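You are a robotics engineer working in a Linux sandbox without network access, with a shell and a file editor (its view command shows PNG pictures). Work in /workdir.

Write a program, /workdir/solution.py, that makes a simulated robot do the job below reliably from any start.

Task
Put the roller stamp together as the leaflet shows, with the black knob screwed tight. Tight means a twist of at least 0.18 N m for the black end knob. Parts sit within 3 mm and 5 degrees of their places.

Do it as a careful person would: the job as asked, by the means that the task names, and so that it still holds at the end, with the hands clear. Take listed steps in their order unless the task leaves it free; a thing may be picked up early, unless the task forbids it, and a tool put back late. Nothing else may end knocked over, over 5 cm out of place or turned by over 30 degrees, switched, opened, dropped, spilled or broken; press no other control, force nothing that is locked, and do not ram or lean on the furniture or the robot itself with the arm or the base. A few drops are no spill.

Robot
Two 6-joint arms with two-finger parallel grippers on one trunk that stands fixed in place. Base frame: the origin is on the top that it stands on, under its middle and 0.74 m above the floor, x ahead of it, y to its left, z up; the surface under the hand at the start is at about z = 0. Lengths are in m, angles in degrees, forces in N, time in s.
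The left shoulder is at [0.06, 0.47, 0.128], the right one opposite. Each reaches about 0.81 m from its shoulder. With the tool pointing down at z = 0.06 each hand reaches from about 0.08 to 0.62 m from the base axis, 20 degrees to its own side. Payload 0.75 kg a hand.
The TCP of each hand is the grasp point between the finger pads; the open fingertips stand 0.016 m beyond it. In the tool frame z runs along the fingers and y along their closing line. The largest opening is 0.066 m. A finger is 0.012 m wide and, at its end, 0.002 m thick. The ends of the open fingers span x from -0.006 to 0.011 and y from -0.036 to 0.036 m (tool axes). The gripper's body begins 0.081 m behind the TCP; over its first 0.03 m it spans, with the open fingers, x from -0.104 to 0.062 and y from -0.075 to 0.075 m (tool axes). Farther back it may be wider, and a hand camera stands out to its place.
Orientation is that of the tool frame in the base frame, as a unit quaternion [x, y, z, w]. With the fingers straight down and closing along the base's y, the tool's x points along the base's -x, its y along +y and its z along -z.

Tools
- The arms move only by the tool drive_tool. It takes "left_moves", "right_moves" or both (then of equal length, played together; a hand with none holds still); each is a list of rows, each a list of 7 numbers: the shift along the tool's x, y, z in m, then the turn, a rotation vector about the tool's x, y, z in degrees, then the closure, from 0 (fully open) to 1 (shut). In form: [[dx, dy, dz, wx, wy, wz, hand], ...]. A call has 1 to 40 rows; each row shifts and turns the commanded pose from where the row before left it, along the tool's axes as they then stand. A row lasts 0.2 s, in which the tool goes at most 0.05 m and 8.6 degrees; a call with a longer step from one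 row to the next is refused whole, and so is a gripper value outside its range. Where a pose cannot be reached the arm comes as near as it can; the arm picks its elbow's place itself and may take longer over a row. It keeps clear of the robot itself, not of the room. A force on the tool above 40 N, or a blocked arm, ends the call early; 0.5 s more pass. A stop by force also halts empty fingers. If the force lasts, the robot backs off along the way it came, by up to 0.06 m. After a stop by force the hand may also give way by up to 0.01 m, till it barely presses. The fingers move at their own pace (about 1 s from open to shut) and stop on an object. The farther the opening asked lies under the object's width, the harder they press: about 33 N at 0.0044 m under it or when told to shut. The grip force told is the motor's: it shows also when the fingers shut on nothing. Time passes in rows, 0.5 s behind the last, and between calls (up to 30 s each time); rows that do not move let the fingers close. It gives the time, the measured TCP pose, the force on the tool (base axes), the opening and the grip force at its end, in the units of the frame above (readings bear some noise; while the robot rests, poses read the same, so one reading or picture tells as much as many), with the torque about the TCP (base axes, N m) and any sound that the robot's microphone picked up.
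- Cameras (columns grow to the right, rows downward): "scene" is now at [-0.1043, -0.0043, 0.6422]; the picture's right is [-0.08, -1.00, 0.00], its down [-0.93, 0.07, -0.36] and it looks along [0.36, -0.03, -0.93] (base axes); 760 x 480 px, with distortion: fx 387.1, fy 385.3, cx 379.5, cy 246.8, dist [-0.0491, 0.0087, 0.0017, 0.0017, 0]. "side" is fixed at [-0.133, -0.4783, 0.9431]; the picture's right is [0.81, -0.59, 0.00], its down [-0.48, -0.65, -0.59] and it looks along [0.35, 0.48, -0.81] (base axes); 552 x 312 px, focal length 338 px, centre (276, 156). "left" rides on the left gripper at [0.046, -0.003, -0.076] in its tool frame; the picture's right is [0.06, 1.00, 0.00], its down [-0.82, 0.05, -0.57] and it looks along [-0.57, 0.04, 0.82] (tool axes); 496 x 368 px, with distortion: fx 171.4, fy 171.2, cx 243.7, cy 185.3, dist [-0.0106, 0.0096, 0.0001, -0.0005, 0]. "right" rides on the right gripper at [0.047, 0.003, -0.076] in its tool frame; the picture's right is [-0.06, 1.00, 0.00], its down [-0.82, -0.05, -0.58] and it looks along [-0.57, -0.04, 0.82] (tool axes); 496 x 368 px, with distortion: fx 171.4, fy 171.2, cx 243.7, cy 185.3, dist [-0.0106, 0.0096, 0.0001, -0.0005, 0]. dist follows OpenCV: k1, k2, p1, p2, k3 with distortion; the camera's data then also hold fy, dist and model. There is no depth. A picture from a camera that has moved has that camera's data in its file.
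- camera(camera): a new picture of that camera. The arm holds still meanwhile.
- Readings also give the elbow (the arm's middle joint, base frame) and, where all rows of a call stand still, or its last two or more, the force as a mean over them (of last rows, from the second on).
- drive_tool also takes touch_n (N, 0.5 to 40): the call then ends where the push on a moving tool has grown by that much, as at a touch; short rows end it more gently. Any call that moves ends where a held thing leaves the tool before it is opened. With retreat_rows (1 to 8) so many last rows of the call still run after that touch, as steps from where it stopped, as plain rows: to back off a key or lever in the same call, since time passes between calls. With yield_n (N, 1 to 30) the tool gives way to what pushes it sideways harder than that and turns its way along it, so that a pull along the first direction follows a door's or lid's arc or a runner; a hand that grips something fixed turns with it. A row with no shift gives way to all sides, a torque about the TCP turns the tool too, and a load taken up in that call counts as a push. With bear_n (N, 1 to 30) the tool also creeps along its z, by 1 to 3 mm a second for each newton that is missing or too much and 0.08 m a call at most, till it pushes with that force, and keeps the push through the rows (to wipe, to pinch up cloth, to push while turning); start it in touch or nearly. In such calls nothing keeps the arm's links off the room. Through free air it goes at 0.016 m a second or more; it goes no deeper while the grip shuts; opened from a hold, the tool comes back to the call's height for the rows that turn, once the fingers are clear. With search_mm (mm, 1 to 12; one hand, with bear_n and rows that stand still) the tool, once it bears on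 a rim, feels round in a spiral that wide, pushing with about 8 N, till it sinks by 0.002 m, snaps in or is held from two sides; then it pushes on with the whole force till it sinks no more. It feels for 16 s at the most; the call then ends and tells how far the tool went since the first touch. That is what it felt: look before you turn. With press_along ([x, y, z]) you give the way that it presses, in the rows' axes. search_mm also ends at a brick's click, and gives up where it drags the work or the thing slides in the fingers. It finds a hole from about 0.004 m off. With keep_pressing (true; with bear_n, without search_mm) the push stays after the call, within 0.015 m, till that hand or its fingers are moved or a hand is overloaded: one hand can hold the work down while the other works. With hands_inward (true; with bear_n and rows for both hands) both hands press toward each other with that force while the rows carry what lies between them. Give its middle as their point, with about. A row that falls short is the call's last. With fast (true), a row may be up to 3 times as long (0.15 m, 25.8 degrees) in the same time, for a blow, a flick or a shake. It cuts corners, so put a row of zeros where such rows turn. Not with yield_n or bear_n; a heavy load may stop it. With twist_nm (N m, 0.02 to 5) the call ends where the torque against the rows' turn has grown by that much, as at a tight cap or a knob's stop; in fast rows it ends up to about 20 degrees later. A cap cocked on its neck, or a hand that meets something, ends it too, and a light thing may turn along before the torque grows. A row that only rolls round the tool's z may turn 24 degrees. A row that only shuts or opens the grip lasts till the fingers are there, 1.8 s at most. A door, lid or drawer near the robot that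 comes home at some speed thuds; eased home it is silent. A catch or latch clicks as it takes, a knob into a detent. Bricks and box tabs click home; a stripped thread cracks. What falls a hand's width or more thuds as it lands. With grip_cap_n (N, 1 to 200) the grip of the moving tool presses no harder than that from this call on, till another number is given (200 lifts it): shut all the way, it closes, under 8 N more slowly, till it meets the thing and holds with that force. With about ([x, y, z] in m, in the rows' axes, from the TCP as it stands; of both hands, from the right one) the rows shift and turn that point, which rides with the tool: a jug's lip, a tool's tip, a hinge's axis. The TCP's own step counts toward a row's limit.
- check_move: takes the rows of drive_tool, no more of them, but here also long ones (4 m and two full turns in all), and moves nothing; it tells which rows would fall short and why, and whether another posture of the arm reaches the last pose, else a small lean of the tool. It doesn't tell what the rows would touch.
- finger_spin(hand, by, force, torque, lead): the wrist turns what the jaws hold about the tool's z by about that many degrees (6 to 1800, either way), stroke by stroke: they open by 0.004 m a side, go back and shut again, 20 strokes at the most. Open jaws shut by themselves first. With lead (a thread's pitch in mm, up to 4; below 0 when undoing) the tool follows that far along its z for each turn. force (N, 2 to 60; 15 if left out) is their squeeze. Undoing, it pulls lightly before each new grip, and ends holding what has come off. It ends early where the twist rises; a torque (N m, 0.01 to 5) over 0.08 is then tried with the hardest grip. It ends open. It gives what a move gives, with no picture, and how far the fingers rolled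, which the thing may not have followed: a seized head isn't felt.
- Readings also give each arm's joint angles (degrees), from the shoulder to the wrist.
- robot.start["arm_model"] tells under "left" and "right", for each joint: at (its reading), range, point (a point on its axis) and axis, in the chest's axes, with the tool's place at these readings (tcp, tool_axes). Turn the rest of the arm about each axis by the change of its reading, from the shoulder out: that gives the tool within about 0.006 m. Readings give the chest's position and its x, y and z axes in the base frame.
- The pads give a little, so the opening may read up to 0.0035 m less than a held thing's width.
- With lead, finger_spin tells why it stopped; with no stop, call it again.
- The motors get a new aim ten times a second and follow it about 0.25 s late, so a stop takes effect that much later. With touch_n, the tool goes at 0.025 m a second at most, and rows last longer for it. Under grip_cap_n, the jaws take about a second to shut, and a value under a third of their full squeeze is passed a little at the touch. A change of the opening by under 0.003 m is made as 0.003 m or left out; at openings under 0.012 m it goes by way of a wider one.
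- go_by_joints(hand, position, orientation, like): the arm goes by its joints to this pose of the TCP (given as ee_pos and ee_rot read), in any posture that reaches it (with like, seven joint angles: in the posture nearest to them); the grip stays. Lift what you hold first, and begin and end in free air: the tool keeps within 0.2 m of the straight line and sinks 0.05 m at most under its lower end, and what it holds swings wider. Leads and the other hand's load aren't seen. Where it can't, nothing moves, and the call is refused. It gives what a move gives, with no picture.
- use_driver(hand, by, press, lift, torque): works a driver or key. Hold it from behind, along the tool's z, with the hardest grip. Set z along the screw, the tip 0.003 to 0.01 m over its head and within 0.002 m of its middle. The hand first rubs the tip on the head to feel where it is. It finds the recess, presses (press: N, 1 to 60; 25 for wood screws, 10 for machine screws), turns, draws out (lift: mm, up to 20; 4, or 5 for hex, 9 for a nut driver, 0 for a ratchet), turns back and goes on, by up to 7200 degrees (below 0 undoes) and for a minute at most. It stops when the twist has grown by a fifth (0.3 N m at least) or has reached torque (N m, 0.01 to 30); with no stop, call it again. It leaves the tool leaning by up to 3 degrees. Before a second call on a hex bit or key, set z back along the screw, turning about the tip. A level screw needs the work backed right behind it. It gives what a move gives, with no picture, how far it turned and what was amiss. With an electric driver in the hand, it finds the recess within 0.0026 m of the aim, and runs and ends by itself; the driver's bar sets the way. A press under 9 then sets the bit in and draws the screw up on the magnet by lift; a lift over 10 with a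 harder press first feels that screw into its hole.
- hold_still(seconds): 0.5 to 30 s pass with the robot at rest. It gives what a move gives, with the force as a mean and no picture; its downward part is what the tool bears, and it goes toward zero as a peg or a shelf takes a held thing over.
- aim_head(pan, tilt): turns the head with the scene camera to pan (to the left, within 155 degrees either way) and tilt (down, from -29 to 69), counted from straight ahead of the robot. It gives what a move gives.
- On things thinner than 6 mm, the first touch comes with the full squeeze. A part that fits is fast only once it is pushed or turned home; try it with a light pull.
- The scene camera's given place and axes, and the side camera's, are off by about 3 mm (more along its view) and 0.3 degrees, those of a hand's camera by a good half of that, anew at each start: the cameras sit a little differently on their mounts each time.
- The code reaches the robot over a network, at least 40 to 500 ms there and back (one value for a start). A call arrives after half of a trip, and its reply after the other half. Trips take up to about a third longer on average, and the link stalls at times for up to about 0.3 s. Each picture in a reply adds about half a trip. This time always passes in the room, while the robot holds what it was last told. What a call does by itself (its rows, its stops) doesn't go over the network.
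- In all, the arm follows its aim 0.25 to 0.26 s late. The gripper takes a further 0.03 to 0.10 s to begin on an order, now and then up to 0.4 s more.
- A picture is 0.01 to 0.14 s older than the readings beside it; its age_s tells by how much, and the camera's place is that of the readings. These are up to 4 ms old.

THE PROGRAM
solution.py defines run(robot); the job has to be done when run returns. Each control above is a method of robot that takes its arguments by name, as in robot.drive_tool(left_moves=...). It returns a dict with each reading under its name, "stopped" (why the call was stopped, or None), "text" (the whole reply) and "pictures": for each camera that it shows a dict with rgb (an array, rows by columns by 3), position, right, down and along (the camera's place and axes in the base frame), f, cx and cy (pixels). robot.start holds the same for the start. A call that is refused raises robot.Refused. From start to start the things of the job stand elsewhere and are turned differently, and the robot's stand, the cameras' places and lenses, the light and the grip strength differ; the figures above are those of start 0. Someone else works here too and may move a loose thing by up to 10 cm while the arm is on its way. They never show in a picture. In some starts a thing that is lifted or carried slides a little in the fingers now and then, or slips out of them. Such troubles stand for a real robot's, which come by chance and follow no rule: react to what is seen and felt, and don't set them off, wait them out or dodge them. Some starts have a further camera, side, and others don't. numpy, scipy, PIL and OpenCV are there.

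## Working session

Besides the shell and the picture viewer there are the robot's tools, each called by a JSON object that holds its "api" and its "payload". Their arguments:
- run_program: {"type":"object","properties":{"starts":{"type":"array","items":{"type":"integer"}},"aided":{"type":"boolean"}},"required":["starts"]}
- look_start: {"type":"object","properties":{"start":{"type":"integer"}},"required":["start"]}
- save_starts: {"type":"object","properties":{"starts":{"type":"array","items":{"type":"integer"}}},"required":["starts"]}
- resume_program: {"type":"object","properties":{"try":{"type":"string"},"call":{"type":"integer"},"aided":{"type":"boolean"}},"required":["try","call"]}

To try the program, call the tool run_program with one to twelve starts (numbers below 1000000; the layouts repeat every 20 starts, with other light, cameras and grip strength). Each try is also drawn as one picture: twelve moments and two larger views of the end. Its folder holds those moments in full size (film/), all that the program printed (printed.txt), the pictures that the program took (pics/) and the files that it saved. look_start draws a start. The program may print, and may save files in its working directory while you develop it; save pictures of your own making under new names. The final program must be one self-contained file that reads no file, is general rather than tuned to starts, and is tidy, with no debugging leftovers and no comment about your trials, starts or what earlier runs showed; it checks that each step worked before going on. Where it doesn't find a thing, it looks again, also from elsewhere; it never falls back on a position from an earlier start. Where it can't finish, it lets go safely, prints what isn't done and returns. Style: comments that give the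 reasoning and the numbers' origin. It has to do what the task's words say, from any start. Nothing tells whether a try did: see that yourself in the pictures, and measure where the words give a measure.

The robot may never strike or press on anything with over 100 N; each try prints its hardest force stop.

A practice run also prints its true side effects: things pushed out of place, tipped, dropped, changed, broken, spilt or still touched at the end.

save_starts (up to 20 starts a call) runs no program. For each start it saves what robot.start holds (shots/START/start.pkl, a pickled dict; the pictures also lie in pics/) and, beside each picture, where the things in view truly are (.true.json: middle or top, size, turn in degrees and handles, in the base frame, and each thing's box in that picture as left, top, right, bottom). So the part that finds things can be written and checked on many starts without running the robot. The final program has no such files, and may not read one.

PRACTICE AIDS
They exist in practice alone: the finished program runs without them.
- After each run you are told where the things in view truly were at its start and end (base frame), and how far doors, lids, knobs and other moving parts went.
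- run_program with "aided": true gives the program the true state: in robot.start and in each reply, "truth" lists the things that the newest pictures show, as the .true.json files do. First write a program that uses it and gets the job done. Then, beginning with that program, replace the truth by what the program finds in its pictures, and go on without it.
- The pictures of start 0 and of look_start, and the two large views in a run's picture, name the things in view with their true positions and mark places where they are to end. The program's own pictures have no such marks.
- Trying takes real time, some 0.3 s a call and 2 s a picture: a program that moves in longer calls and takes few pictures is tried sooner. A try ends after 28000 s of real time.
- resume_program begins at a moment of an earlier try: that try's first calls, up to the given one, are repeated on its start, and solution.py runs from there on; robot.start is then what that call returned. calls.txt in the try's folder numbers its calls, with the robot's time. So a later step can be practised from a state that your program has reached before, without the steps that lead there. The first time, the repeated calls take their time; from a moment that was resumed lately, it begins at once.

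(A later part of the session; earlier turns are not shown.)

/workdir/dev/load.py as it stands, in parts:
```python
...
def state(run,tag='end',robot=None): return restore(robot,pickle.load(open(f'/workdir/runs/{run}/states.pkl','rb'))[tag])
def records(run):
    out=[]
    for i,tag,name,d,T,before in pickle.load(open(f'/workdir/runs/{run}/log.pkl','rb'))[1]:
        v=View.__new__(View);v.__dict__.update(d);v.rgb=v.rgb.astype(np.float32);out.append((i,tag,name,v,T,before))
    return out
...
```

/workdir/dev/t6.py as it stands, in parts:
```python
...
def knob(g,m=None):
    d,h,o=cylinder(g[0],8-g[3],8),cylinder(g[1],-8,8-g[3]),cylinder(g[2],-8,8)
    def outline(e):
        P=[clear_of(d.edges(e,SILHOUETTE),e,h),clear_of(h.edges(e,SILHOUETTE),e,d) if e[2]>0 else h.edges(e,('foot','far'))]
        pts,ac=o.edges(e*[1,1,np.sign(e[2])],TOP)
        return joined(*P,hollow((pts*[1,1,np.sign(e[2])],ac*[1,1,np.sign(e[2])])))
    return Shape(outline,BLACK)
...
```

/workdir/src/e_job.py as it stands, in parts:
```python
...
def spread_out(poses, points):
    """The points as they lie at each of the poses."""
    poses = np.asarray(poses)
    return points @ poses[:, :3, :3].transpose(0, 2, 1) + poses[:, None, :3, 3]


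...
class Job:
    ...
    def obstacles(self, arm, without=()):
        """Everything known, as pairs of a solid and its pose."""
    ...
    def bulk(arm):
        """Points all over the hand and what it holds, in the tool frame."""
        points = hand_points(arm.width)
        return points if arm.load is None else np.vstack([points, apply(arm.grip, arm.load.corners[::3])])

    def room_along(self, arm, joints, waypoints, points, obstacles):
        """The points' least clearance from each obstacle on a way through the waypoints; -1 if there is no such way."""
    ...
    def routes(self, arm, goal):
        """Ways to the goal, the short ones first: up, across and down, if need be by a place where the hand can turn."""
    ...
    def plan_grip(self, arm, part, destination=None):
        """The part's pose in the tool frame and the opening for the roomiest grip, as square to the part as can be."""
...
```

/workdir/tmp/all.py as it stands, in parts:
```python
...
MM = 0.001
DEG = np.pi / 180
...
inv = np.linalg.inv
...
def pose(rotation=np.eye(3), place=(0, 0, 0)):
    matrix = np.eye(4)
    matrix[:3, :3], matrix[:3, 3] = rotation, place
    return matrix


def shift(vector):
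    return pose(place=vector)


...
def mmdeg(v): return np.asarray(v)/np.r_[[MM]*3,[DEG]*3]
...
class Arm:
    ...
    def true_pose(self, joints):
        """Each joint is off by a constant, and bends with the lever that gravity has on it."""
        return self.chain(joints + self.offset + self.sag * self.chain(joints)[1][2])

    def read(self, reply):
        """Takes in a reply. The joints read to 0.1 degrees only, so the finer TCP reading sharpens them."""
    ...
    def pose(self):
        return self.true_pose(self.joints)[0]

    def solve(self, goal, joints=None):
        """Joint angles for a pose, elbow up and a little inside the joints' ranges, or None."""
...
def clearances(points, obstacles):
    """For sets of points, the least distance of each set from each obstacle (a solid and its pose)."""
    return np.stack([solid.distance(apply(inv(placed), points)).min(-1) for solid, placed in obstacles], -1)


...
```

View /workdir/runs/028_start6/film.png

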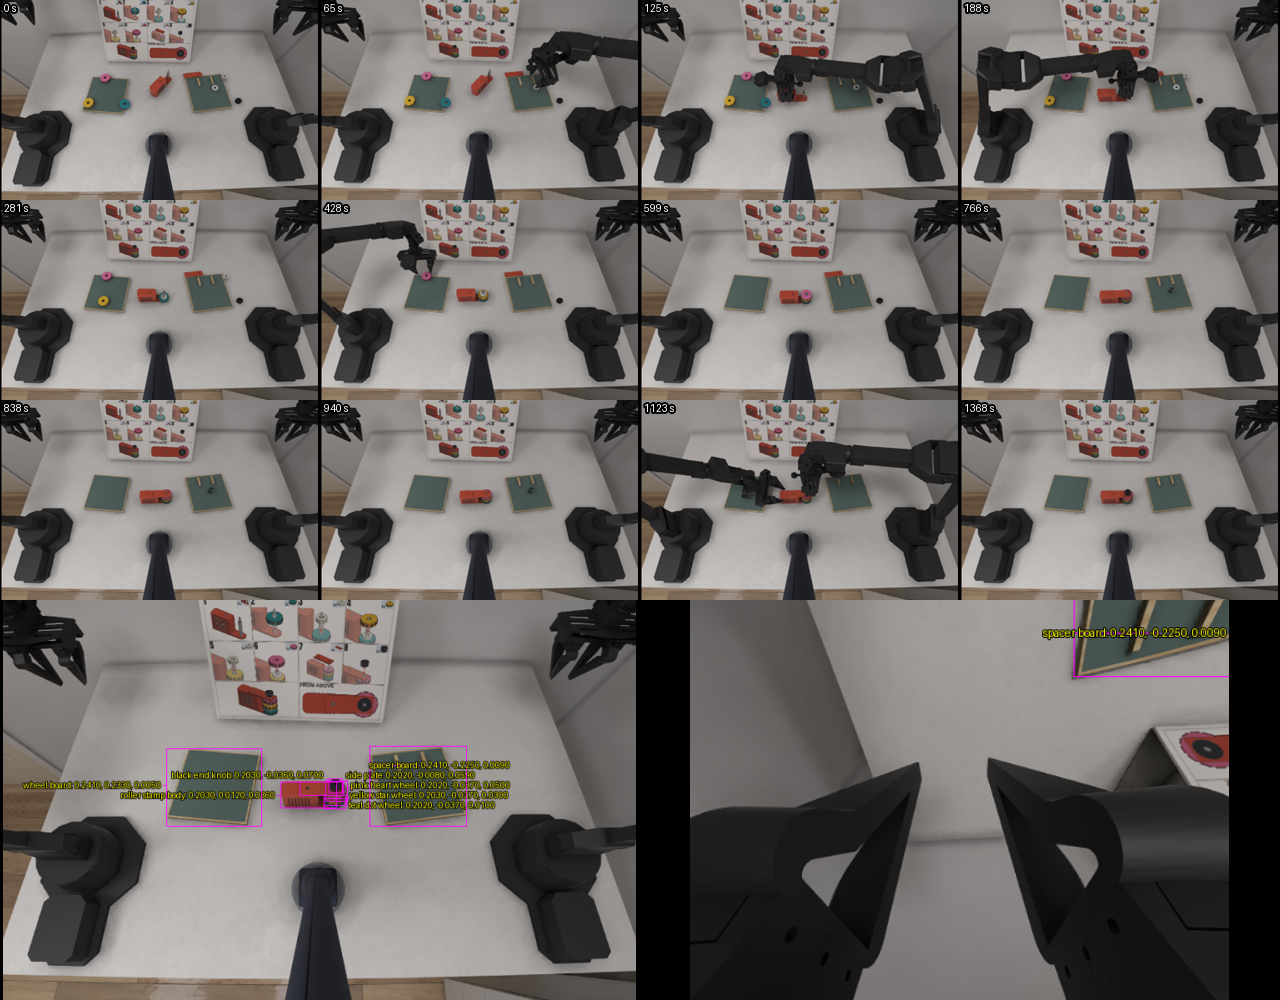

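```bash
cd /workdir && sed -n 217,420p runs/028_start6/printed.txt | cut -c1-220
```

```text
#### mark step 11 call 355 time 479.6
   find side plate [(0.93, [336.0, -170.0])]
  [100] first side plate score 0.66 n 138 at [ 337.29 -168.66    6.38] tilt 16.5 | err [-1.71  0.34 -0.62] true tilt 17 yaw err 0.2
  [101] second side plate score 0.57 n 264 at [ 336.05 -168.85    6.07] tilt 16.4 | err [-2.95  0.15 -0.93] true tilt 17 yaw err 0.7
   find body 1.19 (array([213. , -15.5]), np.float64(-90.00000000000001))
   find side plate [(0.86, [332.0, -163.0])]
   find knob [(0.98, [191.0, -353.0]), (0.51, [23.0, -367.0]), (0.47, [95.0, -365.0])]
   find side plate [(0.86, [332.0, -163.0])]
   find side plate [(0.48, [329.0, -158.0])]
   find side plate []
   find side plate [(0.91, [335.0, -175.0])]
Looking for something in the way: the side plate can't be got at.
  [102] body body score 0.45 n 106 at [215.9  -16.34   0.03] tilt 0.0 | err [1.08 0.65 0.03] true tilt 0 yaw err -0.1 | moved [ 2.86 -1.8   0.03  0.01 -0.01  0.44] | [0.64 0.31 0.81 0.19 0.2  0.37]
  [103] body body score 0.44 n 106 at [216.   -16.26  -0.14] tilt 0.0 | err [ 1.17  0.73 -0.14] true tilt 0 yaw err -0.1 | moved [ 0.1   0.08 -0.17 -0.01 -0.    0.01] | [0.63 0.3  0.79 0.19 0.2  0.36]
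   grip: cost 0.07 tilt 0 open 0.0494 in hand 0
  [104] approach body score 0.45 n 210 at [216.58 -15.8   -1.08] tilt 0.0 | err [ 1.76  1.19 -1.08] true tilt 0 yaw err 0.2 | moved [ 0.59  0.46 -0.94 -0.    0.    0.3 ] | 0.48
  [105] approach body score 0.46 n 318 at [217.36 -15.74  -0.81] tilt 0.1 | err [ 2.54  1.26 -0.81] true tilt 0 yaw err 0.7 | moved [ 0.77  0.07  0.27  0.07 -0.01  0.5 ] | 0.48
  [106] approach body score 0.46 n 317 at [218.08 -15.62  -0.59] tilt 0.1 | err [ 3.26  1.38 -0.59] true tilt 0 yaw err 1.1 | moved [0.73 0.12 0.22 0.07 0.01 0.41] | 0.43
   closed: width 36.2 force 32.6
  [107] held  score 0.43 n 115 at [-58.48  -0.06  51.12] tilt 178.1 | moved [ 0.52 -0.06  0.82 -0.99  1.58  1.01]
  [108] held  score 0.43 n 115 at [-58.21  -0.09  51.41] tilt 177.8 | moved [ 0.27 -0.03  0.29 -0.18  0.27  0.13]
  [109] body body score 0.57 n 106 at [203.93 -30.74  -0.28] tilt 0.0 | err [-0.07  0.26 -0.28] true tilt 0 yaw err -0.5 | moved [-1.33 -1.25 -0.15 -0.54  0.1  -0.75] | [0.57 0.26 0.71 0.19 0.18 0.32]
  [110] body body score 0.57 n 106 at [203.89 -30.74  -0.26] tilt 0.0 | err [-0.11  0.26 -0.26] true tilt 0 yaw err -0.5 | moved [-0.04 -0.    0.01 -0.    0.   -0.02] | [0.56 0.26 0.71 0.19 0.18 0.32]
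   find side plate [(0.9, [336.0, -172.0])]
  [111] first side plate score 0.66 n 124 at [ 337.25 -168.47    6.47] tilt 16.8 | err [-1.75  0.53 -0.53] true tilt 17 yaw err 0.2
  [112] second side plate score 0.56 n 252 at [ 336.15 -168.45    6.39] tilt 17.1 | err [-2.85  0.55 -0.61] true tilt 17 yaw err 0.6
   find body 1.19 (array([202.5, -29. ]), np.float64(-90.00000000000001))
   find side plate [(0.86, [332.0, -163.0])]
   find knob [(0.99, [191.0, -353.0]), (0.51, [23.0, -367.0]), (0.47, [95.0, -365.0])]
   find side plate [(0.86, [332.0, -163.0])]
   find side plate [(0.49, [330.0, -167.0])]
   find side plate []
   find side plate [(0.76, [327.0, -167.0])]
Mishap: the side plate can't be got at.
   find body 1.19 (array([202.5, -29. ]), np.float64(-90.00000000000001))
   find side plate [(0.86, [332.0, -163.0])]
   find knob [(0.98, [191.0, -353.0]), (0.51, [23.0, -367.0]), (0.47, [95.0, -365.0])]
#### mark step 12 call 417 time 597.6
   find side plate [(0.92, [336.0, -170.0])]
  [113] first side plate score 0.67 n 138 at [ 337.54 -168.35    6.22] tilt 16.7 | err [-1.46  0.65 -0.78] true tilt 17 yaw err 0.1
  [114] second side plate score 0.56 n 265 at [ 336.18 -168.64    6.19] tilt 16.8 | err [-2.82  0.36 -0.81] true tilt 17 yaw err 0.6
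   find body 1.19 (array([202.5, -29. ]), np.float64(-90.00000000000001))
   find side plate [(0.86, [332.0, -163.0])]
   find knob [(0.99, [191.0, -353.0]), (0.51, [23.0, -367.0]), (0.47, [95.0, -365.0])]
   find side plate [(0.86, [332.0, -163.0])]
   find side plate [(0.53, [330.0, -166.0])]
   find side plate [(0.42, [336.0, -202.0])]
   find side plate [(0.83, [338.0, -178.0])]
  [115] first side plate score 0.31 n 107 at [ 337.36 -175.18   14.95] tilt 21.9 | err [-1.64 -6.18  7.95] true tilt 17 yaw err 3.6
  [116] second side plate score 0.56 n 230 at [ 336.88 -169.69    7.25] tilt 17.2 | err [-2.12 -0.69  0.25] true tilt 17 yaw err 0.5
   grip: cost 2.73 tilt 17 open 0.0388 in hand 0
   grip: cost 2.73 tilt 17 open 0.0388 in hand 0
  [117] approach side plate score 0.50 n 425 at [ 336.69 -169.25    6.31] tilt 17.6 | err [-2.31 -0.25 -0.69] true tilt 17 yaw err 0.4 | moved [-0.19  0.44 -0.94  0.33  0.37 -0.06] | 0.55
  [118] approach side plate score 0.48 n 523 at [ 336.85 -169.07    6.39] tilt 17.7 | err [-2.15 -0.07 -0.61] true tilt 17 yaw err 0.2 | moved [ 0.16  0.18  0.08 -0.55  0.13 -0.19] | 0.53
  [119] approach side plate score 0.55 n 525 at [ 336.35 -167.89    5.77] tilt 17.2 | err [-2.65  1.11 -1.23] true tilt 17 yaw err 0.3 | moved [-0.5   1.18 -0.62 -0.52 -0.61  0.06] | 0.54
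   closed: width 30.8 force 32.6
  [120] held  score 0.53 n 195 at [ 3.51 -0.07 15.47] tilt 179.5 | moved [ 0.51 -0.07 -0.53  0.42  0.32  0.04]
#### mark put side plate 13 call 459 time 665.1
  [121] held  score 0.53 n 195 at [ 3.57 -0.01 15.74] tilt 179.7 | moved [ 0.06  0.05  0.28 -0.11 -0.46 -0.02]
  [122] body body score 0.53 n 95 at [202.28 -32.46   0.04] tilt 0.0 | err [-1.72 -1.46  0.04] true tilt 0 yaw err 0.8 | moved [ 0.9  -3.15  0.04  0.01  0.    1.  ] | [0.52 0.2  0.53 0.19 0.2  0.31]
  [123] body body score 0.53 n 95 at [202.29 -32.46   0.03] tilt 0.0 | err [-1.71 -1.46  0.03] true tilt 0 yaw err 0.9 | moved [ 0.02  0.   -0.01 -0.   -0.    0.02] | [0.51 0.2  0.53 0.19 0.2  0.3 ]
  [124] held  score 0.52 n 195 at [ 3.04 -0.15 15.97] tilt 179.6 | moved [-0.53 -0.14  0.22 -0.13  0.47 -0.27]
   peck 0 gate 72.0 aside [-0.  0.] from [ 0.1  0.1 75.3  0.  -0. ] to [ 0.5  0.2 63.9 -0.2  0.1] [-0.2, 3.2, 1.7]
  [125] held  score 0.50 n 195 at [ 3.1  -0.14 15.86] tilt 179.6 | moved [ 0.06  0.02 -0.1  -0.06  0.06 -0.05]
   seen [ 1.  -0.4 63.4 -0.1  0.1] 63.506226611750996
  [126] held  score 0.50 n 195 at [ 3.62 -0.14 15.64] tilt 179.8 | moved [ 0.53 -0.01 -0.23 -0.3  -0.49  0.01]
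   peck 0 gate 63.7 aside [-0.  0.] from [-0.2  0.3 66.4  0.  -0.1] to [-0.1  0.  56.6 -0.3  0. ] [0.1, -1.7, 4.3]
  [127] held  score 0.42 n 175 at [ 3.03 -0.15 15.53] tilt 179.2 | moved [-0.59 -0.   -0.1  -0.    0.93 -0.19]
   seen [ 0.6 -0.6 56.8  0.6  0. ] 57.1536395688907
  [128] body body score 0.45 n 50 at [203.16 -32.42   0.25] tilt 0.0 | err [-1.66 -0.43  0.25] true tilt 0 yaw err 0.3 | moved [0.87 0.04 0.21 0.02 0.01 0.46] | [0.64 1.98 0.74 0.2  0.2  0.44]
  [129] seated side plate score 0.41 n 175 at [201.57  -3.62  59.59] tilt 1.5 | err [-2.43  0.38  0.59] true tilt 0 yaw err 0.4 | moved [-0.94  0.23 -0.16  1.48 -0.18  0.1 ]
#### mark step 14 call 482 time 691.5
   find knob [(0.97, [192.0, -362.0])]
  [130] first knob score 0.68 n 86 at [ 193.71 -363.34    9.2 ] tilt 178.7 | err [-2.29 -0.34  1.2 ] true tilt 180
  [131] second knob score 0.56 n 172 at [ 194.13 -363.69    8.7 ] tilt 179.5 | err [-1.87 -0.69  0.7 ] true tilt 180
   grip: cost 6.79 tilt 45 open 0.0388 in hand 135
   grip: cost 6.79 tilt 45 open 0.0388 in hand 135
  [132] approach knob score 0.56 n 264 at [ 194.13 -363.23    8.22] tilt 179.2 | err [-1.87 -0.23  0.22] true tilt 180 | moved [ 0.01  0.46 -0.48  0.52  0.15  1.11] | 0.59
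  [133] approach knob score 0.50 n 271 at [ 194.32 -363.03    8.42] tilt 178.7 | err [-1.68 -0.03  0.42] true tilt 180 | moved [0.18 0.2  0.2  0.44 0.75 0.74] | 0.51
  [134] approach knob score 0.50 n 277 at [ 194.94 -363.06    8.55] tilt 178.8 | err [-1.06 -0.06  0.55] true tilt 180 | moved [ 0.63 -0.03  0.13 -0.43  0.4   2.78] | 0.44
   closed: width 24.6 force 32.8
   flipped 0.36
  [135] held  score 0.43 n 94 at [ 1.27 -0.   12.39] tilt 44.5 | moved [ 0.32 -0.    1.14 -0.1  -0.54  0.01]
#### mark put knob 15 call 509 time 725.5
   flipped 0.21
  [136] held  score 0.29 n 94 at [ 1.19 -0.04 12.76] tilt 43.6 | moved [-0.08 -0.04  0.37  0.07 -0.82 -0.07]
#### mark step 16 call 517 time 740.4
   find knob [(0.75, [242.0, -233.0])]
  [137] first knob score 0.25 n 96 at [ 240.66 -232.05   18.4 ] tilt 85.0 | err [-1.34  0.95 -2.6 ] true tilt 90
  [138] second knob score 0.26 n 187 at [ 240.16 -232.43   23.08] tilt 88.0 | err [-1.84  0.57  2.08] true tilt 90
   grip: cost 2.27 tilt 43 open 0.0388 in hand 45
   grip: cost 2.27 tilt 43 open 0.0388 in hand 45
Mishap: the right hand has no free way to [ 0.23 -0.26  0.05].
   find body 1.04 (array([204., -29.]), np.float64(-90.00000000000001))
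   find knob [(0.7, [243.0, -232.0]), (0.51, [23.0, -367.0]), (0.47, [95.0, -365.0])]
#### mark step 17 call 529 time 765.8
   find knob [(0.74, [242.0, -233.0])]
  [139] first knob score 0.24 n 82 at [ 240.56 -231.83   19.28] tilt 93.9 | err [-1.44  1.17 -1.72] true tilt 90
  [140] second knob score 0.25 n 176 at [ 239.9  -232.37   21.79] tilt 91.6 | err [-2.1   0.63  0.79] true tilt 90
   find body 1.04 (array([204., -29.]), np.float64(-90.00000000000001))
   find knob [(0.68, [243.0, -232.0]), (0.51, [23.0, -367.0]), (0.47, [95.0, -365.0])]
   find knob [(0.68, [243.0, -232.0]), (0.51, [23.0, -367.0]), (0.47, [95.0, -365.0])]
   find knob [(0.74, [240.0, -232.0])]
  [141] first knob score 0.23 n 97 at [ 240.89 -231.15   17.55] tilt 95.6 | err [-1.11  1.85 -3.45] true tilt 90
  [142] second knob score 0.25 n 186 at [ 240.27 -232.38   23.36] tilt 88.3 | err [-1.73  0.62  2.36] true tilt 90
   grip: cost 2.26 tilt 43 open 0.0388 in hand 45
   grip: cost 2.26 tilt 43 open 0.0388 in hand 45
Mishap: the right hand has no free way to [ 0.23 -0.26  0.05].
   find body 1.04 (array([204., -29.]), np.float64(-90.00000000000001))
   find knob [(0.68, [243.0, -232.0]), (0.51, [23.0, -367.0]), (0.47, [95.0, -365.0])]
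#### mark step 18 call 551 time 815.6
   find knob [(0.75, [242.0, -233.0])]
  [143] first knob score 0.26 n 96 at [ 241.23 -231.2    16.96] tilt 96.5 | err [-0.77  1.8  -4.04] true tilt 90
  [144] second knob score 0.24 n 186 at [ 240.33 -232.54   22.83] tilt 88.9 | err [-1.67  0.46  1.83] true tilt 90
   find body 1.04 (array([204., -29.]), np.float64(-90.00000000000001))
   find knob [(0.69, [245.0, -232.0]), (0.51, [23.0, -367.0]), (0.47, [95.0, -365.0])]
   find knob [(0.69, [245.0, -232.0]), (0.51, [23.0, -367.0]), (0.47, [95.0, -365.0])]
   find knob [(0.73, [240.0, -232.0])]
  [145] first knob score 0.24 n 98 at [ 241.01 -231.05   17.11] tilt 95.8 | err [-0.99  1.95 -3.89] true tilt 90
  [146] second knob score 0.24 n 189 at [ 239.98 -232.44   22.17] tilt 90.2 | err [-2.02  0.56  1.17] true tilt 90
   find knob []
  [147] first knob score 0.26 n 97 at [  21.76 -370.54   17.03] tilt 99.3 | err [-220.24 -137.54   -3.97] true tilt 90
   guess the right hand finds no room near [-0.   -0.37  0.06]
   find knob [(0.52, [95.0, -376.0]), (0.43, [72.0, -374.0])]
  [148] first knob score 0.23 n 96 at [  95.31 -371.42   16.61] tilt 99.1 | err [-146.69 -138.42   -4.39] true tilt 90
   guess the right hand finds no room near [ 0.07 -0.37  0.06]
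   find knob []
  [149] first knob score 0.08 n 92 at [206.72 -27.05  66.35] tilt 52.6 | err [-35.28 205.95  45.35] true tilt 90
   find knob [(0.71, [30.0, -58.0]), (0.71, [242.0, -233.0])]
   find knob [(0.48, [20.0, -43.0])]
  [150] first knob score 0.11 n 86 at [ 20.16 -41.17  11.05] tilt 25.3 | err [-221.84  191.83   -9.95] true tilt 90
   find knob [(0.83, [239.0, -238.0])]
  [151] first knob score 0.27 n 96 at [ 238.72 -233.81   17.98] tilt 91.6 | err [-3.28 -0.81 -3.02] true tilt 90
  [152] second knob score 0.24 n 189 at [ 239.51 -233.85   24.09] tilt 83.7 | err [-2.49 -0.85  3.09] true tilt 90
   find knob [(0.93, [237.0, -239.0]), (0.6, [126.0, -379.0]), (0.5, [158.0, -410.0])]
   find knob [(0.82, [239.0, -236.0])]
  [153] first knob score 0.28 n 96 at [ 238.39 -233.01   16.83] tilt 92.9 | err [-3.61 -0.01 -4.17] true tilt 90
  [154] second knob score 0.20 n 189 at [ 239.83 -232.88   22.89] tilt 88.9 | err [-2.17  0.12  1.89] true tilt 90
   find knob [(0.51, [102.0, -379.0]), (0.41, [123.0, -400.0])]
  [155] first knob score 0.24 n 97 at [ 103.18 -376.06   16.35] tilt 77.9 | err [-138.82 -143.06   -4.65] true tilt 90
   guess the right hand finds no room near [ 0.08 -0.38  0.06]
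   find knob [(0.77, [236.0, -233.0]), (0.65, [158.0, -412.0]), (0.64, [18.0, -58.0])]
   find knob [(0.78, [237.0, -233.0])]
  [156] first knob score 0.34 n 97 at [ 238.99 -231.87   19.49] tilt 91.7 | err [-3.01  1.13 -1.51] true tilt 90
  [157] second knob score 0.23 n 190 at [ 239.82 -232.45   22.67] tilt 89.5 | err [-2.18  0.55  1.67] true tilt 90
   find knob [(0.51, [153.0, -433.0]), (0.41, [137.0, -415.0])]
  [158] first knob score 0.19 n 96 at [ 157.16 -432.7    16.93] tilt 83.3 | err [ -84.84 -199.7    -4.07] true tilt 90
Looking for something in the way: the knob isn't to be found.
Mishap: nothing seems to be in the way of the knob.
   find body 1.04 (array([204., -29.]), np.float64(-90.00000000000001))
   find knob [(0.69, [245.0, -232.0]), (0.51, [23.0, -367.0]), (0.47, [95.0, -365.0])]
#### mark step 19 call 615 time 938.4
   find knob [(0.75, [242.0, -233.0])]
  [159] first knob score 0.23 n 85 at [ 240.55 -231.55   18.57] tilt 93.7 | err [-1.45  1.45 -2.43] true tilt 90
  [160] second knob score 0.23 n 188 at [ 239.75 -232.58   22.3 ] tilt 90.3 | err [-2.25  0.42  1.3 ] true tilt 90
   find body 1.04 (array([204., -29.]), np.float64(-90.00000000000001))
   find knob [(0.69, [243.0, -232.0]), (0.51, [23.0, -367.0]), (0.47, [95.0, -365.0])]
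   find knob [(0.69, [243.0, -232.0]), (0.51, [23.0, -367.0]), (0.47, [95.0, -365.0])]
   find knob [(0.75, [242.0, -233.0])]
  [161] first knob score 0.24 n 96 at [ 241.06 -230.92   16.47] tilt 96.0 | err [-0.94  2.08 -4.53] true tilt 90
  [162] second knob score 0.25 n 189 at [ 240.33 -232.49   23.07] tilt 88.6 | err [-1.67  0.51  2.07] true tilt 90
   find knob []
  [163] first knob score 0.24 n 98 at [  22.36 -371.26   15.28] tilt 98.0 | err [-219.64 -138.26   -5.72] true tilt 90
   guess the right hand finds no room near [-0.   -0.37  0.06]
   find knob [(0.51, [95.0, -376.0]), (0.43, [72.0, -374.0])]
  [164] first knob score 0.23 n 96 at [  98.48 -373.83   15.84] tilt 83.7 | err [-143.52 -140.83   -5.16] true tilt 90
   guess the right hand finds no room near [ 0.07 -0.37  0.06]
   find knob []
  [165] first knob score 0.07 n 92 at [207.08 -27.33  66.41] tilt 55.6 | err [-34.92 205.67  45.41] true tilt 90
   find knob [(0.77, [29.0, -58.0]), (0.72, [242.0, -233.0])]
   find knob [(0.48, [17.0, -44.0]), (0.47, [38.0, -35.0])]
  [166] first knob score 0.17 n 96 at [ 16.3 -40.6  17.1] tilt 104.3 | err [-225.7  192.4   -3.9] true tilt 90
   find knob [(0.83, [239.0, -238.0])]
  [167] first knob score 0.29 n 95 at [ 238.98 -233.76   17.56] tilt 92.0 | err [-3.02 -0.76 -3.44] true tilt 90
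  [168] second knob score 0.25 n 189 at [ 239.94 -233.16   22.82] tilt 88.9 | err [-2.06 -0.16  1.82] true tilt 90
   grip: cost 2.29 tilt 44 open 0.0388 in hand 45
   grip: cost 2.29 tilt 44 open 0.0388 in hand 45
  [169] approach knob score 0.24 n 274 at [ 239.8  -233.07   23.07] tilt 88.9 | err [-2.2  -0.07  2.07] true tilt 90 | moved [-0.14  0.09  0.24  0.19  0.41  0.19] | 0.23
  [170] approach knob score 0.25 n 264 at [ 240.08 -233.08   23.22] tilt 88.6 | err [-1.92 -0.08  2.22] true tilt 90 | moved [ 0.28 -0.01  0.16 -0.35 -0.04 -0.71] | 0.27
  [171] approach knob score 0.23 n 258 at [ 240.68 -232.45   22.99] tilt 87.8 | err [-1.32  0.55  1.99] true tilt 90 | moved [ 0.6   0.63 -0.23 -1.09 -0.27 -0.37] | 0.21
   closed: width 24.8 force 33.1
   flipped 0.43
  [172] held  score 0.42 n 86 at [ 0.9  -0.05 10.95] tilt 136.5 | moved [-0.05 -0.05  0.1   0.05  1.5  -0.05]
#### mark put knob 20 call 671 time 1035.5
   flipped 0.33
  [173] held  score 0.44 n 86 at [ 1.1  -0.1  10.37] tilt 131.5 | moved [ 0.2  -0.05 -0.58  0.5  -5.02  0.28]
#### mark step 21 call 678 time 1049.0
   find knob [(0.99, [242.0, -232.0])]
  [174] first knob score 0.45 n 86 at [ 240.63 -230.84   19.01] tilt 0.7 | err [-2.37  0.16  2.01] true tilt 0
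  [175] second knob score 0.32 n 172 at [ 240.95 -230.13   19.  ] tilt 1.3 | err [-2.05  0.87  2.  ] true tilt 0
   grip: cost 0.22 tilt 1 open 0.0388 in hand 0
   grip: cost 0.22 tilt 1 open 0.0388 in hand 0
  [176] approach knob score 0.31 n 258 at [ 240.8  -230.06   18.79] tilt 0.4 | err [-2.2   0.94  1.79] true tilt 0 | moved [-0.15  0.07 -0.21 -1.6   0.33  0.16] | 0.27
  [177] approach knob score 0.28 n 258 at [ 240.68 -229.8    18.05] tilt 1.2 | err [-2.32  1.2   1.05] true tilt 0 | moved [-0.11  0.26 -0.74  1.23 -0.74  0.84] | 0.32
  [178] approach knob score 0.31 n 258 at [ 240.74 -229.51   18.  ] tilt 2.3 | err [-2.26  1.49  1.  ] true tilt 0 | moved [ 0.06  0.29 -0.05  1.35  0.06  0.67] | 0.31
   closed: width 24.0 force 32.5
   flipped 0.34
  [179] held  score 0.49 n 86 at [ 4.26 -0.12 11.43] tilt 179.6 | moved [ 1.26 -0.12 -0.27  0.07  0.39 -0.01]
#### mark put knob 22 call 699 time 1076.1
   flipped 0.34
  [180] held  score 0.38 n 86 at [ 4.22 -0.06 11.83] tilt 178.9 | moved [-0.04  0.06  0.41  0.47  0.51  0.01]
  [181] body body score 0.43 n 70 at [203.16 -33.06  -0.04] tilt 0.0 | err [-1.66 -1.06 -0.04] true tilt 0 yaw err 0.2 | moved [-0.81 -3.83 -0.04 -0.01  0.01  0.26] | [0.95 0.22 0.78 0.19 0.2  0.6 ]
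  [182] body body score 0.43 n 72 at [203.21 -33.05  -0.06] tilt 0.0 | err [-1.61 -1.06 -0.06] true tilt 0 yaw err 0.2 | moved [ 0.05  0.   -0.02 -0.    0.    0.03] | [0.85 0.22 0.77 0.19 0.2  0.53]
   felt [-1.3  2.4 71.9  0.4  0.1] [0.8, 5.1, 12.2]
```

```bash
cd /workdir && ls runs/028_start6 runs/028_start6/film; ls -la --time-style=full-iso runs/028_start6/printed.txt runs/028_start5/printed.txt; cat dev/load.py dev/ov.py dev/mont.py
```

```text
runs/028_start6:
calls.txt
film
film.png
fits0.jpg
fits1.jpg
fits2.jpg
fits3.jpg
fits4.jpg
fits5.jpg
fits6.jpg
fits7.jpg
fits8.jpg
log.pkl
pics
printed.txt
solution.py
states.pkl

runs/028_start6/film:
00_0s.png
01_65s.png
02_125s.png
03_188s.png
04_281s.png
05_428s.png
06_599s.png
07_766s.png
08_838s.png
09_940s.png
10_1123s.png
11_1368s.png
-rw-r--r-- 1 agent agent 38572 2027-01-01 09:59:27.954965467 +0000 runs/028_start5/printed.txt
-rw-r--r-- 1 agent agent 46897 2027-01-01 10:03:41.130976146 +0000 runs/028_start6/printed.txt
import glob,pickle,sys
_s=[open(f).read() for f in sorted(glob.glob('/workdir/src/*.py'))]
open('/workdir/tmp/all.py','w').write(_s[0]+open('/workdir/dev/pre.py').read()+''.join(_s[1:]))
exec(compile(open('/workdir/tmp/all.py').read(),'/workdir/tmp/all.py','exec'))
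def state(run,tag='end',robot=None): return restore(robot,pickle.load(open(f'/workdir/runs/{run}/states.pkl','rb'))[tag])
def records(run):
    out=[]
    for i,tag,name,d,T,before in pickle.load(open(f'/workdir/runs/{run}/log.pkl','rb'))[1]:
        v=View.__new__(View);v.__dict__.update(d);v.rgb=v.rgb.astype(np.float32);out.append((i,tag,name,v,T,before))
    return out
def picture(path):
    import json
    d=json.load(open(path[:-4]+'.json'));d['rgb']=cv2.imread(path)[:,:,::-1];return d
exec(open('/workdir/dev/load.py').read())
# usage: ov.py RUN idx...  -> full views with overlay
R={r[0]:r for r in records(sys.argv[1])};job=state(sys.argv[1]);T_={t.name:t for t in things(job)}
ims=[]
for a in sys.argv[2:]:
    full=a.endswith('f');i,tag,name,v,T,before=R[int(a.rstrip('f'))]
    sh=T_.get(name) or job.plate
    ims.append(overlay(v,sh,T,*((250,0.9) if full else (45,5)),centre=(248,184) if full else None,text=f'{i} {tag} {name}'))
sys.path.insert(0,'/workdir/dev');from mont import mont
mont(ims,'/workdir/tmp/a.png',min(4,len(ims)))
import sys, cv2, numpy as np
def mont(files, out, cols=3, scale=1.0, crop=None):
    ims=[]
    for f in files:
        im=cv2.imread(f) if isinstance(f,str) else f
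        if crop: im=im[crop[1]:crop[3],crop[0]:crop[2]]
        im=cv2.resize(im,None,fx=scale,fy=scale,interpolation=cv2.INTER_CUBIC if scale>1 else cv2.INTER_AREA)
        if isinstance(f,str): cv2.putText(im,f.split('/')[-1][:-4],(3,12),0,0.4,(255,0,255),1)
        ims.append(im)
    h=max(i.shape[0] for i in ims); w=max(i.shape[1] for i in ims)
    rows=(len(ims)+cols-1)//cols
    M=np.zeros((rows*h,cols*w,3),np.uint8)
    for k,i in enumerate(ims): M[k//cols*h:k//cols*h+i.shape[0],k%cols*w:k%cols*w+i.shape[1]]=i
    cv2.imwrite(out,M)
if __name__=='__main__':
    import argparse
    ap=argparse.ArgumentParser(); ap.add_argument('files',nargs='+'); ap.add_argument('-o',default='/workdir/tmp/a.png'); ap.add_argument('-c',type=int,default=3); ap.add_argument('-s',type=float,default=1); ap.add_argument('--crop',type=int,nargs=4)
    a=ap.parse_args(); mont(a.files,a.o,a.c,a.s,a.crop)
```

```bash
cd /workdir && python dev/ov.py 028_start6 100f 101f 119f 120f 137 138 157 171 174 175 178 136
```

```text
(no output)
```

View /workdir/tmp/a.png

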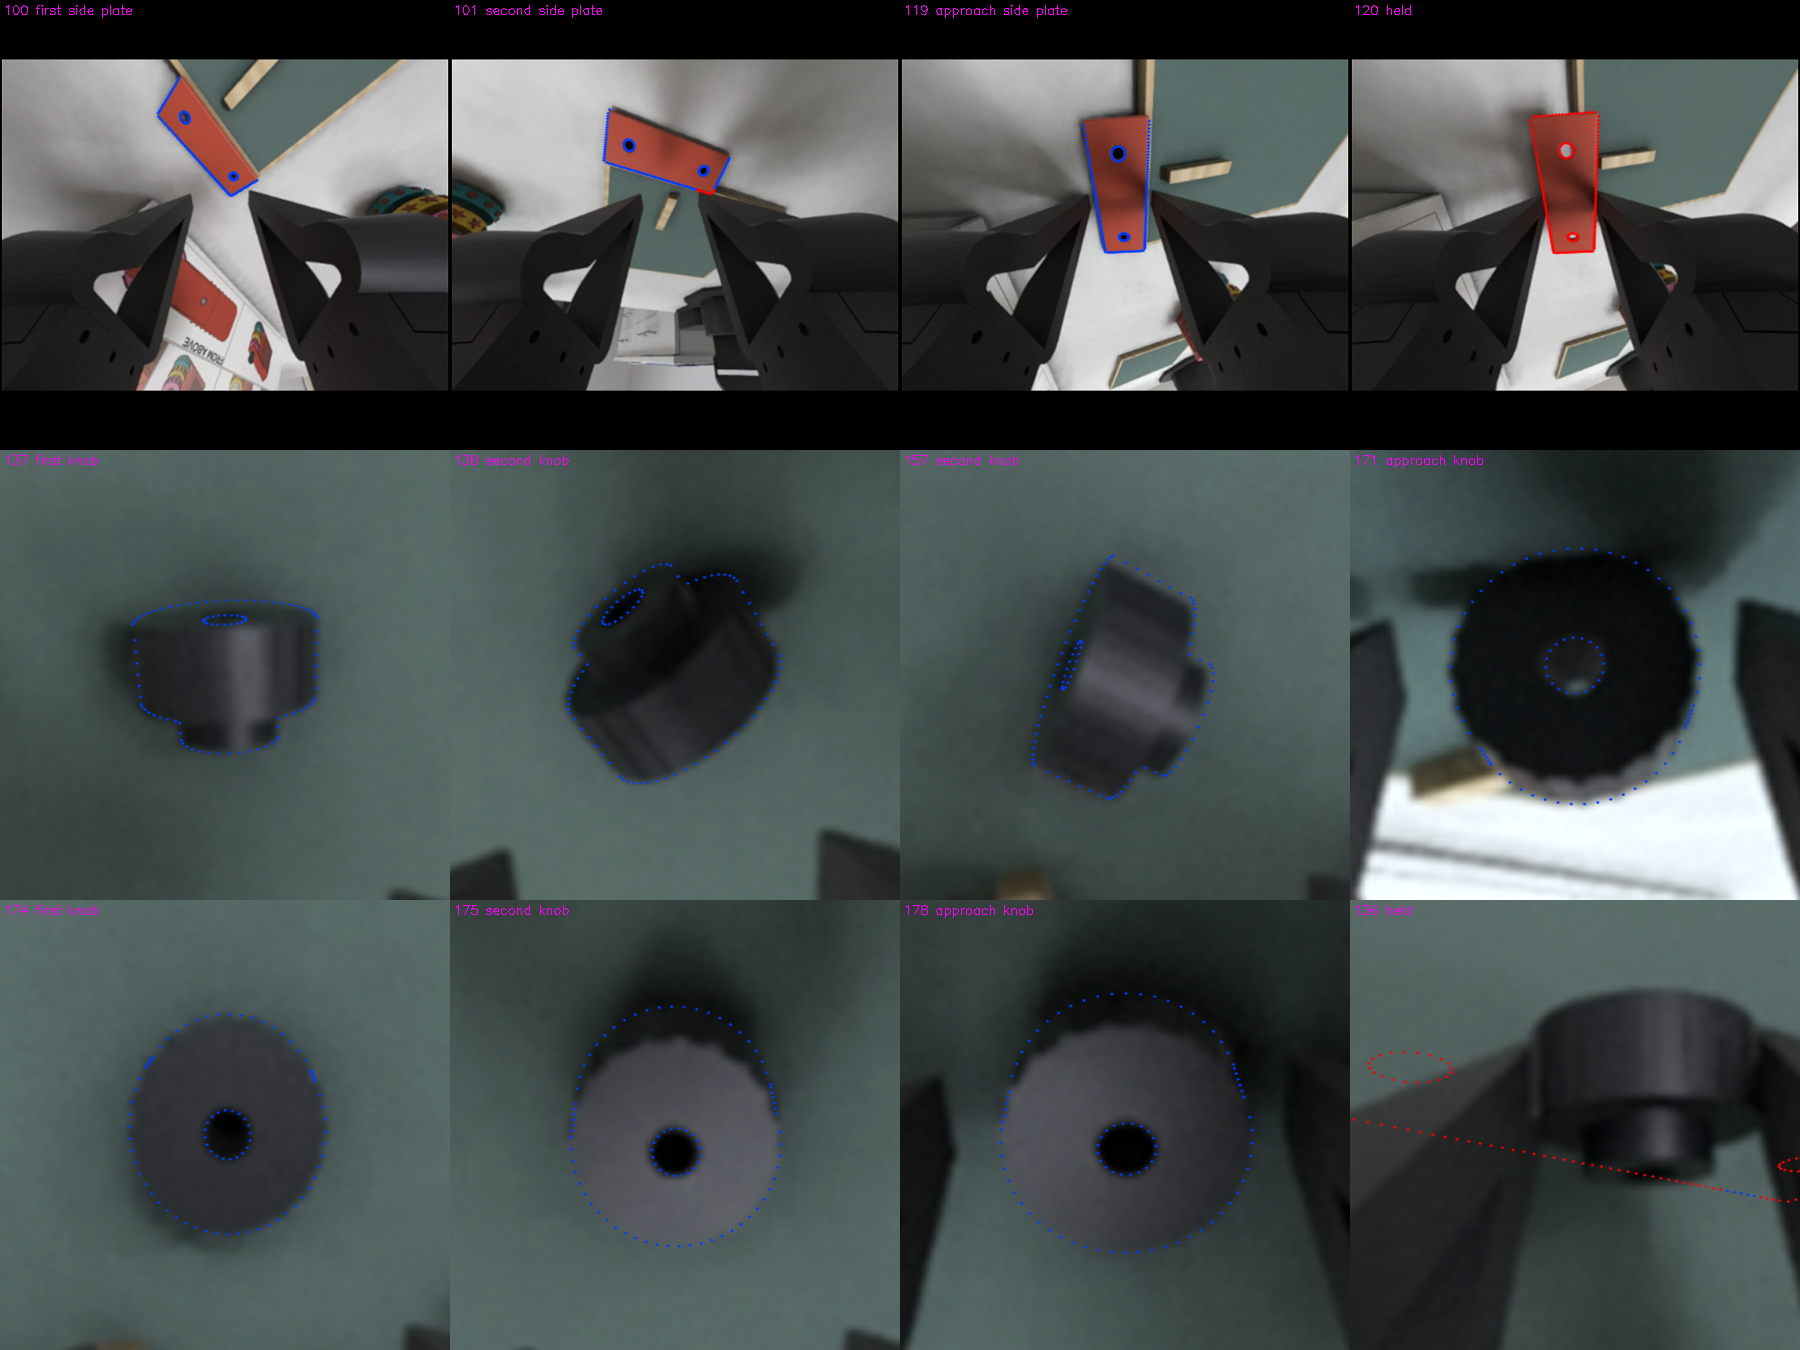

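```bash
cd /workdir && cat > dev/t10.py <<'E'
exec(open('/workdir/dev/load.py').read())
run='028_start6'
L,_=pickle.load(open(f'/workdir/runs/{run}/log.pkl','rb'))
job=state(run,'step 16');arm=job.right
for l in L:
    if 640<l['t']<745 and l['side']=='right':
        print(round(l['t']),l['free'],l['n'],(arm.true_pose(l['q'])[0][:3,3]/MM).round(1),mmdeg(l['err']).round(1),l['F'])
R={r[0]:r for r in records(run)}
job.knob.pose=R[138][4];arm.joints=R[138][3].joints
grip,op=job.plan_grip(arm,job.knob);arm.width=op
goal=job.knob.pose@inv(grip)@shift(Z*-28*MM)
print(goal, arm.solve(goal)/DEG, arm.limits/DEG, arm.joints/DEG)
for h in (0.02,0.04,0.06,0.07,0.09): print(h,arm.solve(shift(Z*h)@goal))
points,obs=job.bulk(arm),job.obstacles(arm)
ends = clearances(spread_out([arm.pose, goal], points), obs).min(0)
wanted = np.minimum(12 * MM, np.minimum(ends / 2, ends - 2 * MM));print(wanted/MM)
for r in list(job.routes(arm,goal))[:5]: print(len(r),job.room_along(arm,arm.joints,r,points,obs)/MM)
E
python dev/t10.py
```

```text
642 True 2 [ 347.  -182.7  115.8] [ 0.9  0.4  0.8  0.1 -0.3  0.2] [-0.2, -1.1, -4.3]
648 True 27 [ 349.2 -165.7  113.4] [-0.3 -0.1 -1.6  0.1 -0.2 -0.3] [-7.9, -6.7, -2.1]
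649 True 3 [ 349.7 -165.5   50.7] [ 0.2  0.1  1.4  0.1  0.1 -0.2] [0.5, 0.4, 2.0]
650 True 3 [ 344.8 -165.6   32.9] [ 0.1  0.1 -0.2 -0.3 -0.1 -0. ] [1.0, 1.2, 2.2]
652 True 2 [ 342.4 -165.9   22.1] [ 1.1 -0.2  0.4  0.3 -0.1 -0.2] [3.2, 0.3, 7.2]
653 True 1 [ 342.3 -165.9   22. ] [ 1.  -0.2  0.3  0.1 -0.2  0.1] [-1.5, -1.3, 7.2]
654 True 1 [ 342.2 -165.9   22. ] [ 0.9 -0.2  0.3  0.1 -0.2  0.1] [-2.1, -3.6, 5.2]
654 True 1 [ 342.2 -165.8   22.1] [ 0.9 -0.1  0.4 -0.1 -0.   0.1] [-4.9, -7.7, 4.9]
655 True 1 [ 342.3 -165.7   22.1] [ 1.  -0.   0.4 -0.1 -0.1 -0.1] [7.8, 5.5, 1.7]
656 True 1 [ 342.2 -165.8   22.1] [ 0.9 -0.1  0.4  0.1 -0.2 -0.1] [7.3, 5.1, 3.0]
657 True 1 [ 342.3 -165.7   21.9] [ 1.6 -1.3  0.8  0.3  0.1 -0.1] [-5.3, -7.0, 3.9]
658 True 1 [ 342.2 -165.6   21.9] [ 1.5 -1.3  0.8 -0.   0.  -0.1] [-6.0, -9.0, 3.0]
659 True 1 [ 342.2 -165.4   21.8] [ 1.5 -1.1  0.7 -0.1 -0.  -0.2] [3.2, -1.1, 8.4]
660 True 1 [ 342.2 -165.4   21.6] [ 1.6 -1.1  0.6  0.  -0.2 -0.2] [6.3, 2.6, 12.1]
660 True 1 [ 342.  -165.5   21.7] [ 1.3 -1.1  0.7 -0.  -0.2 -0.2] [-3.2, -6.5, 6.7]
661 True 1 [ 342.1 -165.4   21.9] [ 1.5 -1.1  0.8 -0.2  0.1 -0.1] [-4.5, -10.2, 6.9]
664 True 4 [ 335.7 -159.4   41.2] [-5.8  4.4 -4.9 -0.3  0.6  0.8] [-0.4, -1.6, -4.9]
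665 True 2 [ 340.4 -162.    45.2] [-1.2  1.8 -0.9  0.2  0.1  0.2] [2.5, 3.2, -3.3]
667 True 2 [ 339.  -162.8  113.5] [-1.5 -1.  -1.5 -0.2  0.4 -0.2] [0.1, -1.0, -4.8]
674 True 36 [240.2  10.3 111.1] [-1.4 -0.5 -3.9 -0.3 -0.1  0.8] [-4.4, -11.6, -2.0]
675 True 1 [240.9  11.8  99.5] [-0.6  1.  -0.5  0.1 -0.  -0.2] [0.4, 2.0, 2.3]
677 True 2 [201.   -5.8 100.2] [-0.9  1.7 -0.1 -0.2  0.2  0. ] [4.3, 11.5, 0.7]
678 True 2 [203.4  -8.3  94.4] [ 1.6 -0.8  0.7  0.  -0.  -0.2] [3.3, 11.5, 0.9]
679 True 1 [201.5  -7.8  93.2] [-0.3 -0.3 -0.5  0.  -0.2  0.1] [-1.7, -7.7, -0.3]
680 True 1 [201.4  -7.4  94.4] [-0.6 -0.5  0.8  0.  -0.   0.1] [-2.9, -10.3, -1.5]
680 True 1 [202.1  -6.9  93.8] [ 0.1 -0.1  0.3  0.  -0.   0. ] [-3.5, -11.0, -1.9]
682 False 6 [202.2  -7.3  82.4] [ 0.2 -0.5 -1.1 -0.2  0.1 -0.6] [-0.2, 3.2, 1.7]
683 True 1 [202.4  -7.2  84.8] [ 0.4 -0.4 -0.8 -0.1 -0.  -0.2] [-0.4, 0.0, -4.1]
684 True 1 [201.2  -8.2  84.5] [-0.9 -0.7 -0.3  0.2  0.   0.1] [3.0, 11.2, 0.1]
685 True 1 [202.9  -8.8  85.8] [ 0.8 -1.2  0.9 -0.1  0.1 -0.1] [-4.4, -9.6, -1.7]
686 True 1 [203.   -7.5  85.1] [ 1.  -0.   0.2 -0.1 -0.4 -0.1] [-2.7, -9.0, -0.8]
687 True 1 [202.3  -7.3  84.6] [ 0.2  0.2 -0.3  0.  -0.1  0.1] [1.6, 5.0, 1.7]
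689 False 5 [202.1  -7.3  74.8] [ 0.   0.2 -0.1 -0.3  0.   0.2] [0.1, -1.7, 4.3]
692 False 3 [202.3  -5.6  99.5] [ 0.4  1.4  1.4  0.   0.1 -0.1] [-0.6, -1.2, -4.5]
693 True 1 [202.3  -4.9 116.6] [ 0.6  1.   1.6  0.1 -0.   0.1] [-0.7, -0.2, -4.5]
698 True 21 [ 211.4 -350.8  119. ] [-1.7  2.2  4.   1.1 -1.  -0.3] [3.1, 3.4, 1.3]
699 True 2 [ 211.8 -354.    66.9] [-1.3 -1.  -3.1 -0.4  0.9  0.4] [-0.6, 2.6, 2.5]
701 True 4 [ 232.3 -372.7   45.4] [ 0.9  0.7  0.2  0.3 -0.2 -0.2] [-5.0, -0.7, -1.2]
710 True 32 [ 221.6 -370.    36.8] [ 1.5  0.6 -0.5  0.2 -0.1 -0.4] [-5.8, -0.6, 0.4]
712 True 3 [ 208.5 -368.    26. ] [-0.9 -0.9  0.7  0.1  0.1 -0.1] [2.6, 0.0, 1.3]
712 True 1 [ 209.7 -366.5   25.2] [ 0.3  0.7 -0.1  0.  -0.   0.1] [-4.4, -2.7, 1.3]
714 True 2 [ 201.2 -365.4   18.2] [-0.3 -0.6  1.2 -0.1 -0.2  0.2] [4.4, -0.6, 7.1]
715 True 1 [ 201.4 -365.3   18.2] [-0.1 -0.5  1.2 -0.   0.2  0.3] [-5.5, -0.9, 6.5]
716 True 1 [ 201.4 -365.5   18.2] [-0.1 -0.7  1.2  0.3  0.3  0.1] [3.5, 0.6, 9.4]
716 True 1 [ 201.6 -365.4   18. ] [ 0.1 -0.6  1.  -0.2  0.3 -0.5] [5.3, -2.2, 13.2]
717 True 1 [ 201.5 -365.4   18. ] [ 0.  -0.5  1.  -0.   0.3 -0.4] [7.4, -2.0, 18.3]
718 True 1 [ 201.5 -365.4   18. ] [ 0.  -0.6  1.   0.1  0.2 -0.3] [7.7, -2.3, 18.5]
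719 True 1 [ 200.5 -364.2   17.8] [-1.8  0.2  0.8 -0.2  0.3  0.1] [-4.6, -6.0, 17.4]
720 True 1 [ 200.6 -364.2   17.8] [-1.7  0.2  0.8 -0.1  0.4  0.2] [-5.5, -3.9, 17.4]
721 True 1 [ 200.6 -364.3   17.7] [-1.6  0.1  0.7 -0.   0.5  0.1] [-7.7, -3.4, 20.9]
722 True 1 [ 202.2 -364.    18.1] [-0.   0.4  1.1  0.2 -0.2  0.1] [-3.1, -1.5, 5.4]
725 True 4 [ 208.9 -365.4   39.3] [ 4.6  0.2 -4.1  0.1 -1.7  0.1] [-1.1, -0.7, -5.6]
726 True 1 [ 205.6 -364.6   42.8] [ 1.2  0.9 -0.6 -0.  -0.6 -0.4] [5.3, -0.1, -2.0]
728 True 3 [ 204.5 -364.5  113.6] [ 0.1 -0.1 -1.4  0.1 -0.1  0.4] [-1.4, -1.4, -4.9]
734 True 26 [ 244.4 -222.3  110.4] [-1.1  0.4 -4.6 -1.2  0.4  0. ] [-4.8, -8.3, -0.5]
735 True 2 [ 246.9 -223.4   55.6] [ 1.5 -0.7  0.9  0.4 -0.2 -0.5] [1.0, 1.5, 1.8]
737 True 3 [ 244.5 -222.2   34.4] [-1.   0.4 -0.9 -0.2 -0.2 -0. ] [1.7, 0.9, 2.3]
738 False 3 [ 244.8 -222.9   29.9] [-0.7 -0.3  1.6 -0.1  0.3  0.1] [-0.8, 0.9, 8.9]
740 False 3 [ 254.8 -207.9   45.5] [ 0.5 -0.4  0.3  0.   0.4  0. ] [-5.2, -7.4, 0.8]
743 True 8 [ 251.3 -212.1   81.4] [ 0.2 -0.1  2.7  0.  -0.3  0.4] [3.9, 5.8, 0.7]
   grip: cost 2.27 tilt 43 open 0.0388 in hand 45
[[-0.37 -0.87  0.34  0.23]
 [-0.63  0.5   0.59 -0.25]
 [-0.68  0.   -0.73  0.05]
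 [ 0.    0.    0.    1.  ]] [  44.66  -21.4   161.82  102.27    9.46 -116.02] [[-175. -104.    2. -175. -105. -175.]
 [ 175.   70.  178.  175.  126.  175.]] [  50.41    4.36  118.23    5.51   70.56 -164.18]
0.02 [ 0.78 -0.47  2.79  1.13  0.18 -1.36]
0.04 [ 0.78 -0.54  2.75  0.74  0.25 -0.96]
0.06 [ 0.78 -0.61  2.7   0.54  0.34 -0.75]
0.07 [ 0.78 -0.63  2.68  0.48  0.38 -0.68]
0.09 [ 0.78 -0.67  2.63  0.4   0.47 -0.59]
[12.   12.   12.   12.   12.   12.   12.   -7.89 12.   12.   12.   12.   12.   12.   12.   12.   12.    7.35 12.   12.   12.   12.   12.   12.   12.  ]
1 [ 33.78 330.52  24.78  48.63  31.88 203.36 543.94 -11.13 145.33 590.35 576.48 604.98 602.43 184.76 169.58 153.97 148.03  11.47  18.3  160.13 164.72 151.57 155.2  140.73 140.58]
3 [ 34.75 328.08  25.76  62.38  32.51 176.76 532.09 -11.59 149.42 581.6  555.84 589.26 577.44 180.91 171.68 150.29 143.32  14.71  24.94 161.29 164.49 150.87 152.67 137.97 137.96]
5 [ 34.75 328.08  25.76  62.38  32.51 171.24 532.09 -11.59 149.42 581.6  555.84 589.26 577.44 180.91 171.68 150.29 143.32  14.71  24.94 161.29 164.49 150.87 152.67 137.97 137.96]
5 [ 34.75 328.08  25.76  62.38  32.51 139.35 527.06 -11.59 149.42 581.6  555.84 589.26 577.44 180.91 171.68 150.29 143.32  14.71  24.94 161.29 164.49 150.87 152.67 137.97 137.96]
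5 [ 34.75 328.08  25.76  62.38  32.51 193.85 532.09 -11.59 122.53 577.15 555.45 588.38 576.33 180.91 171.68 150.29 143.32  14.71  24.94 161.29 164.49 150.87 152.67 137.97 137.96]
```

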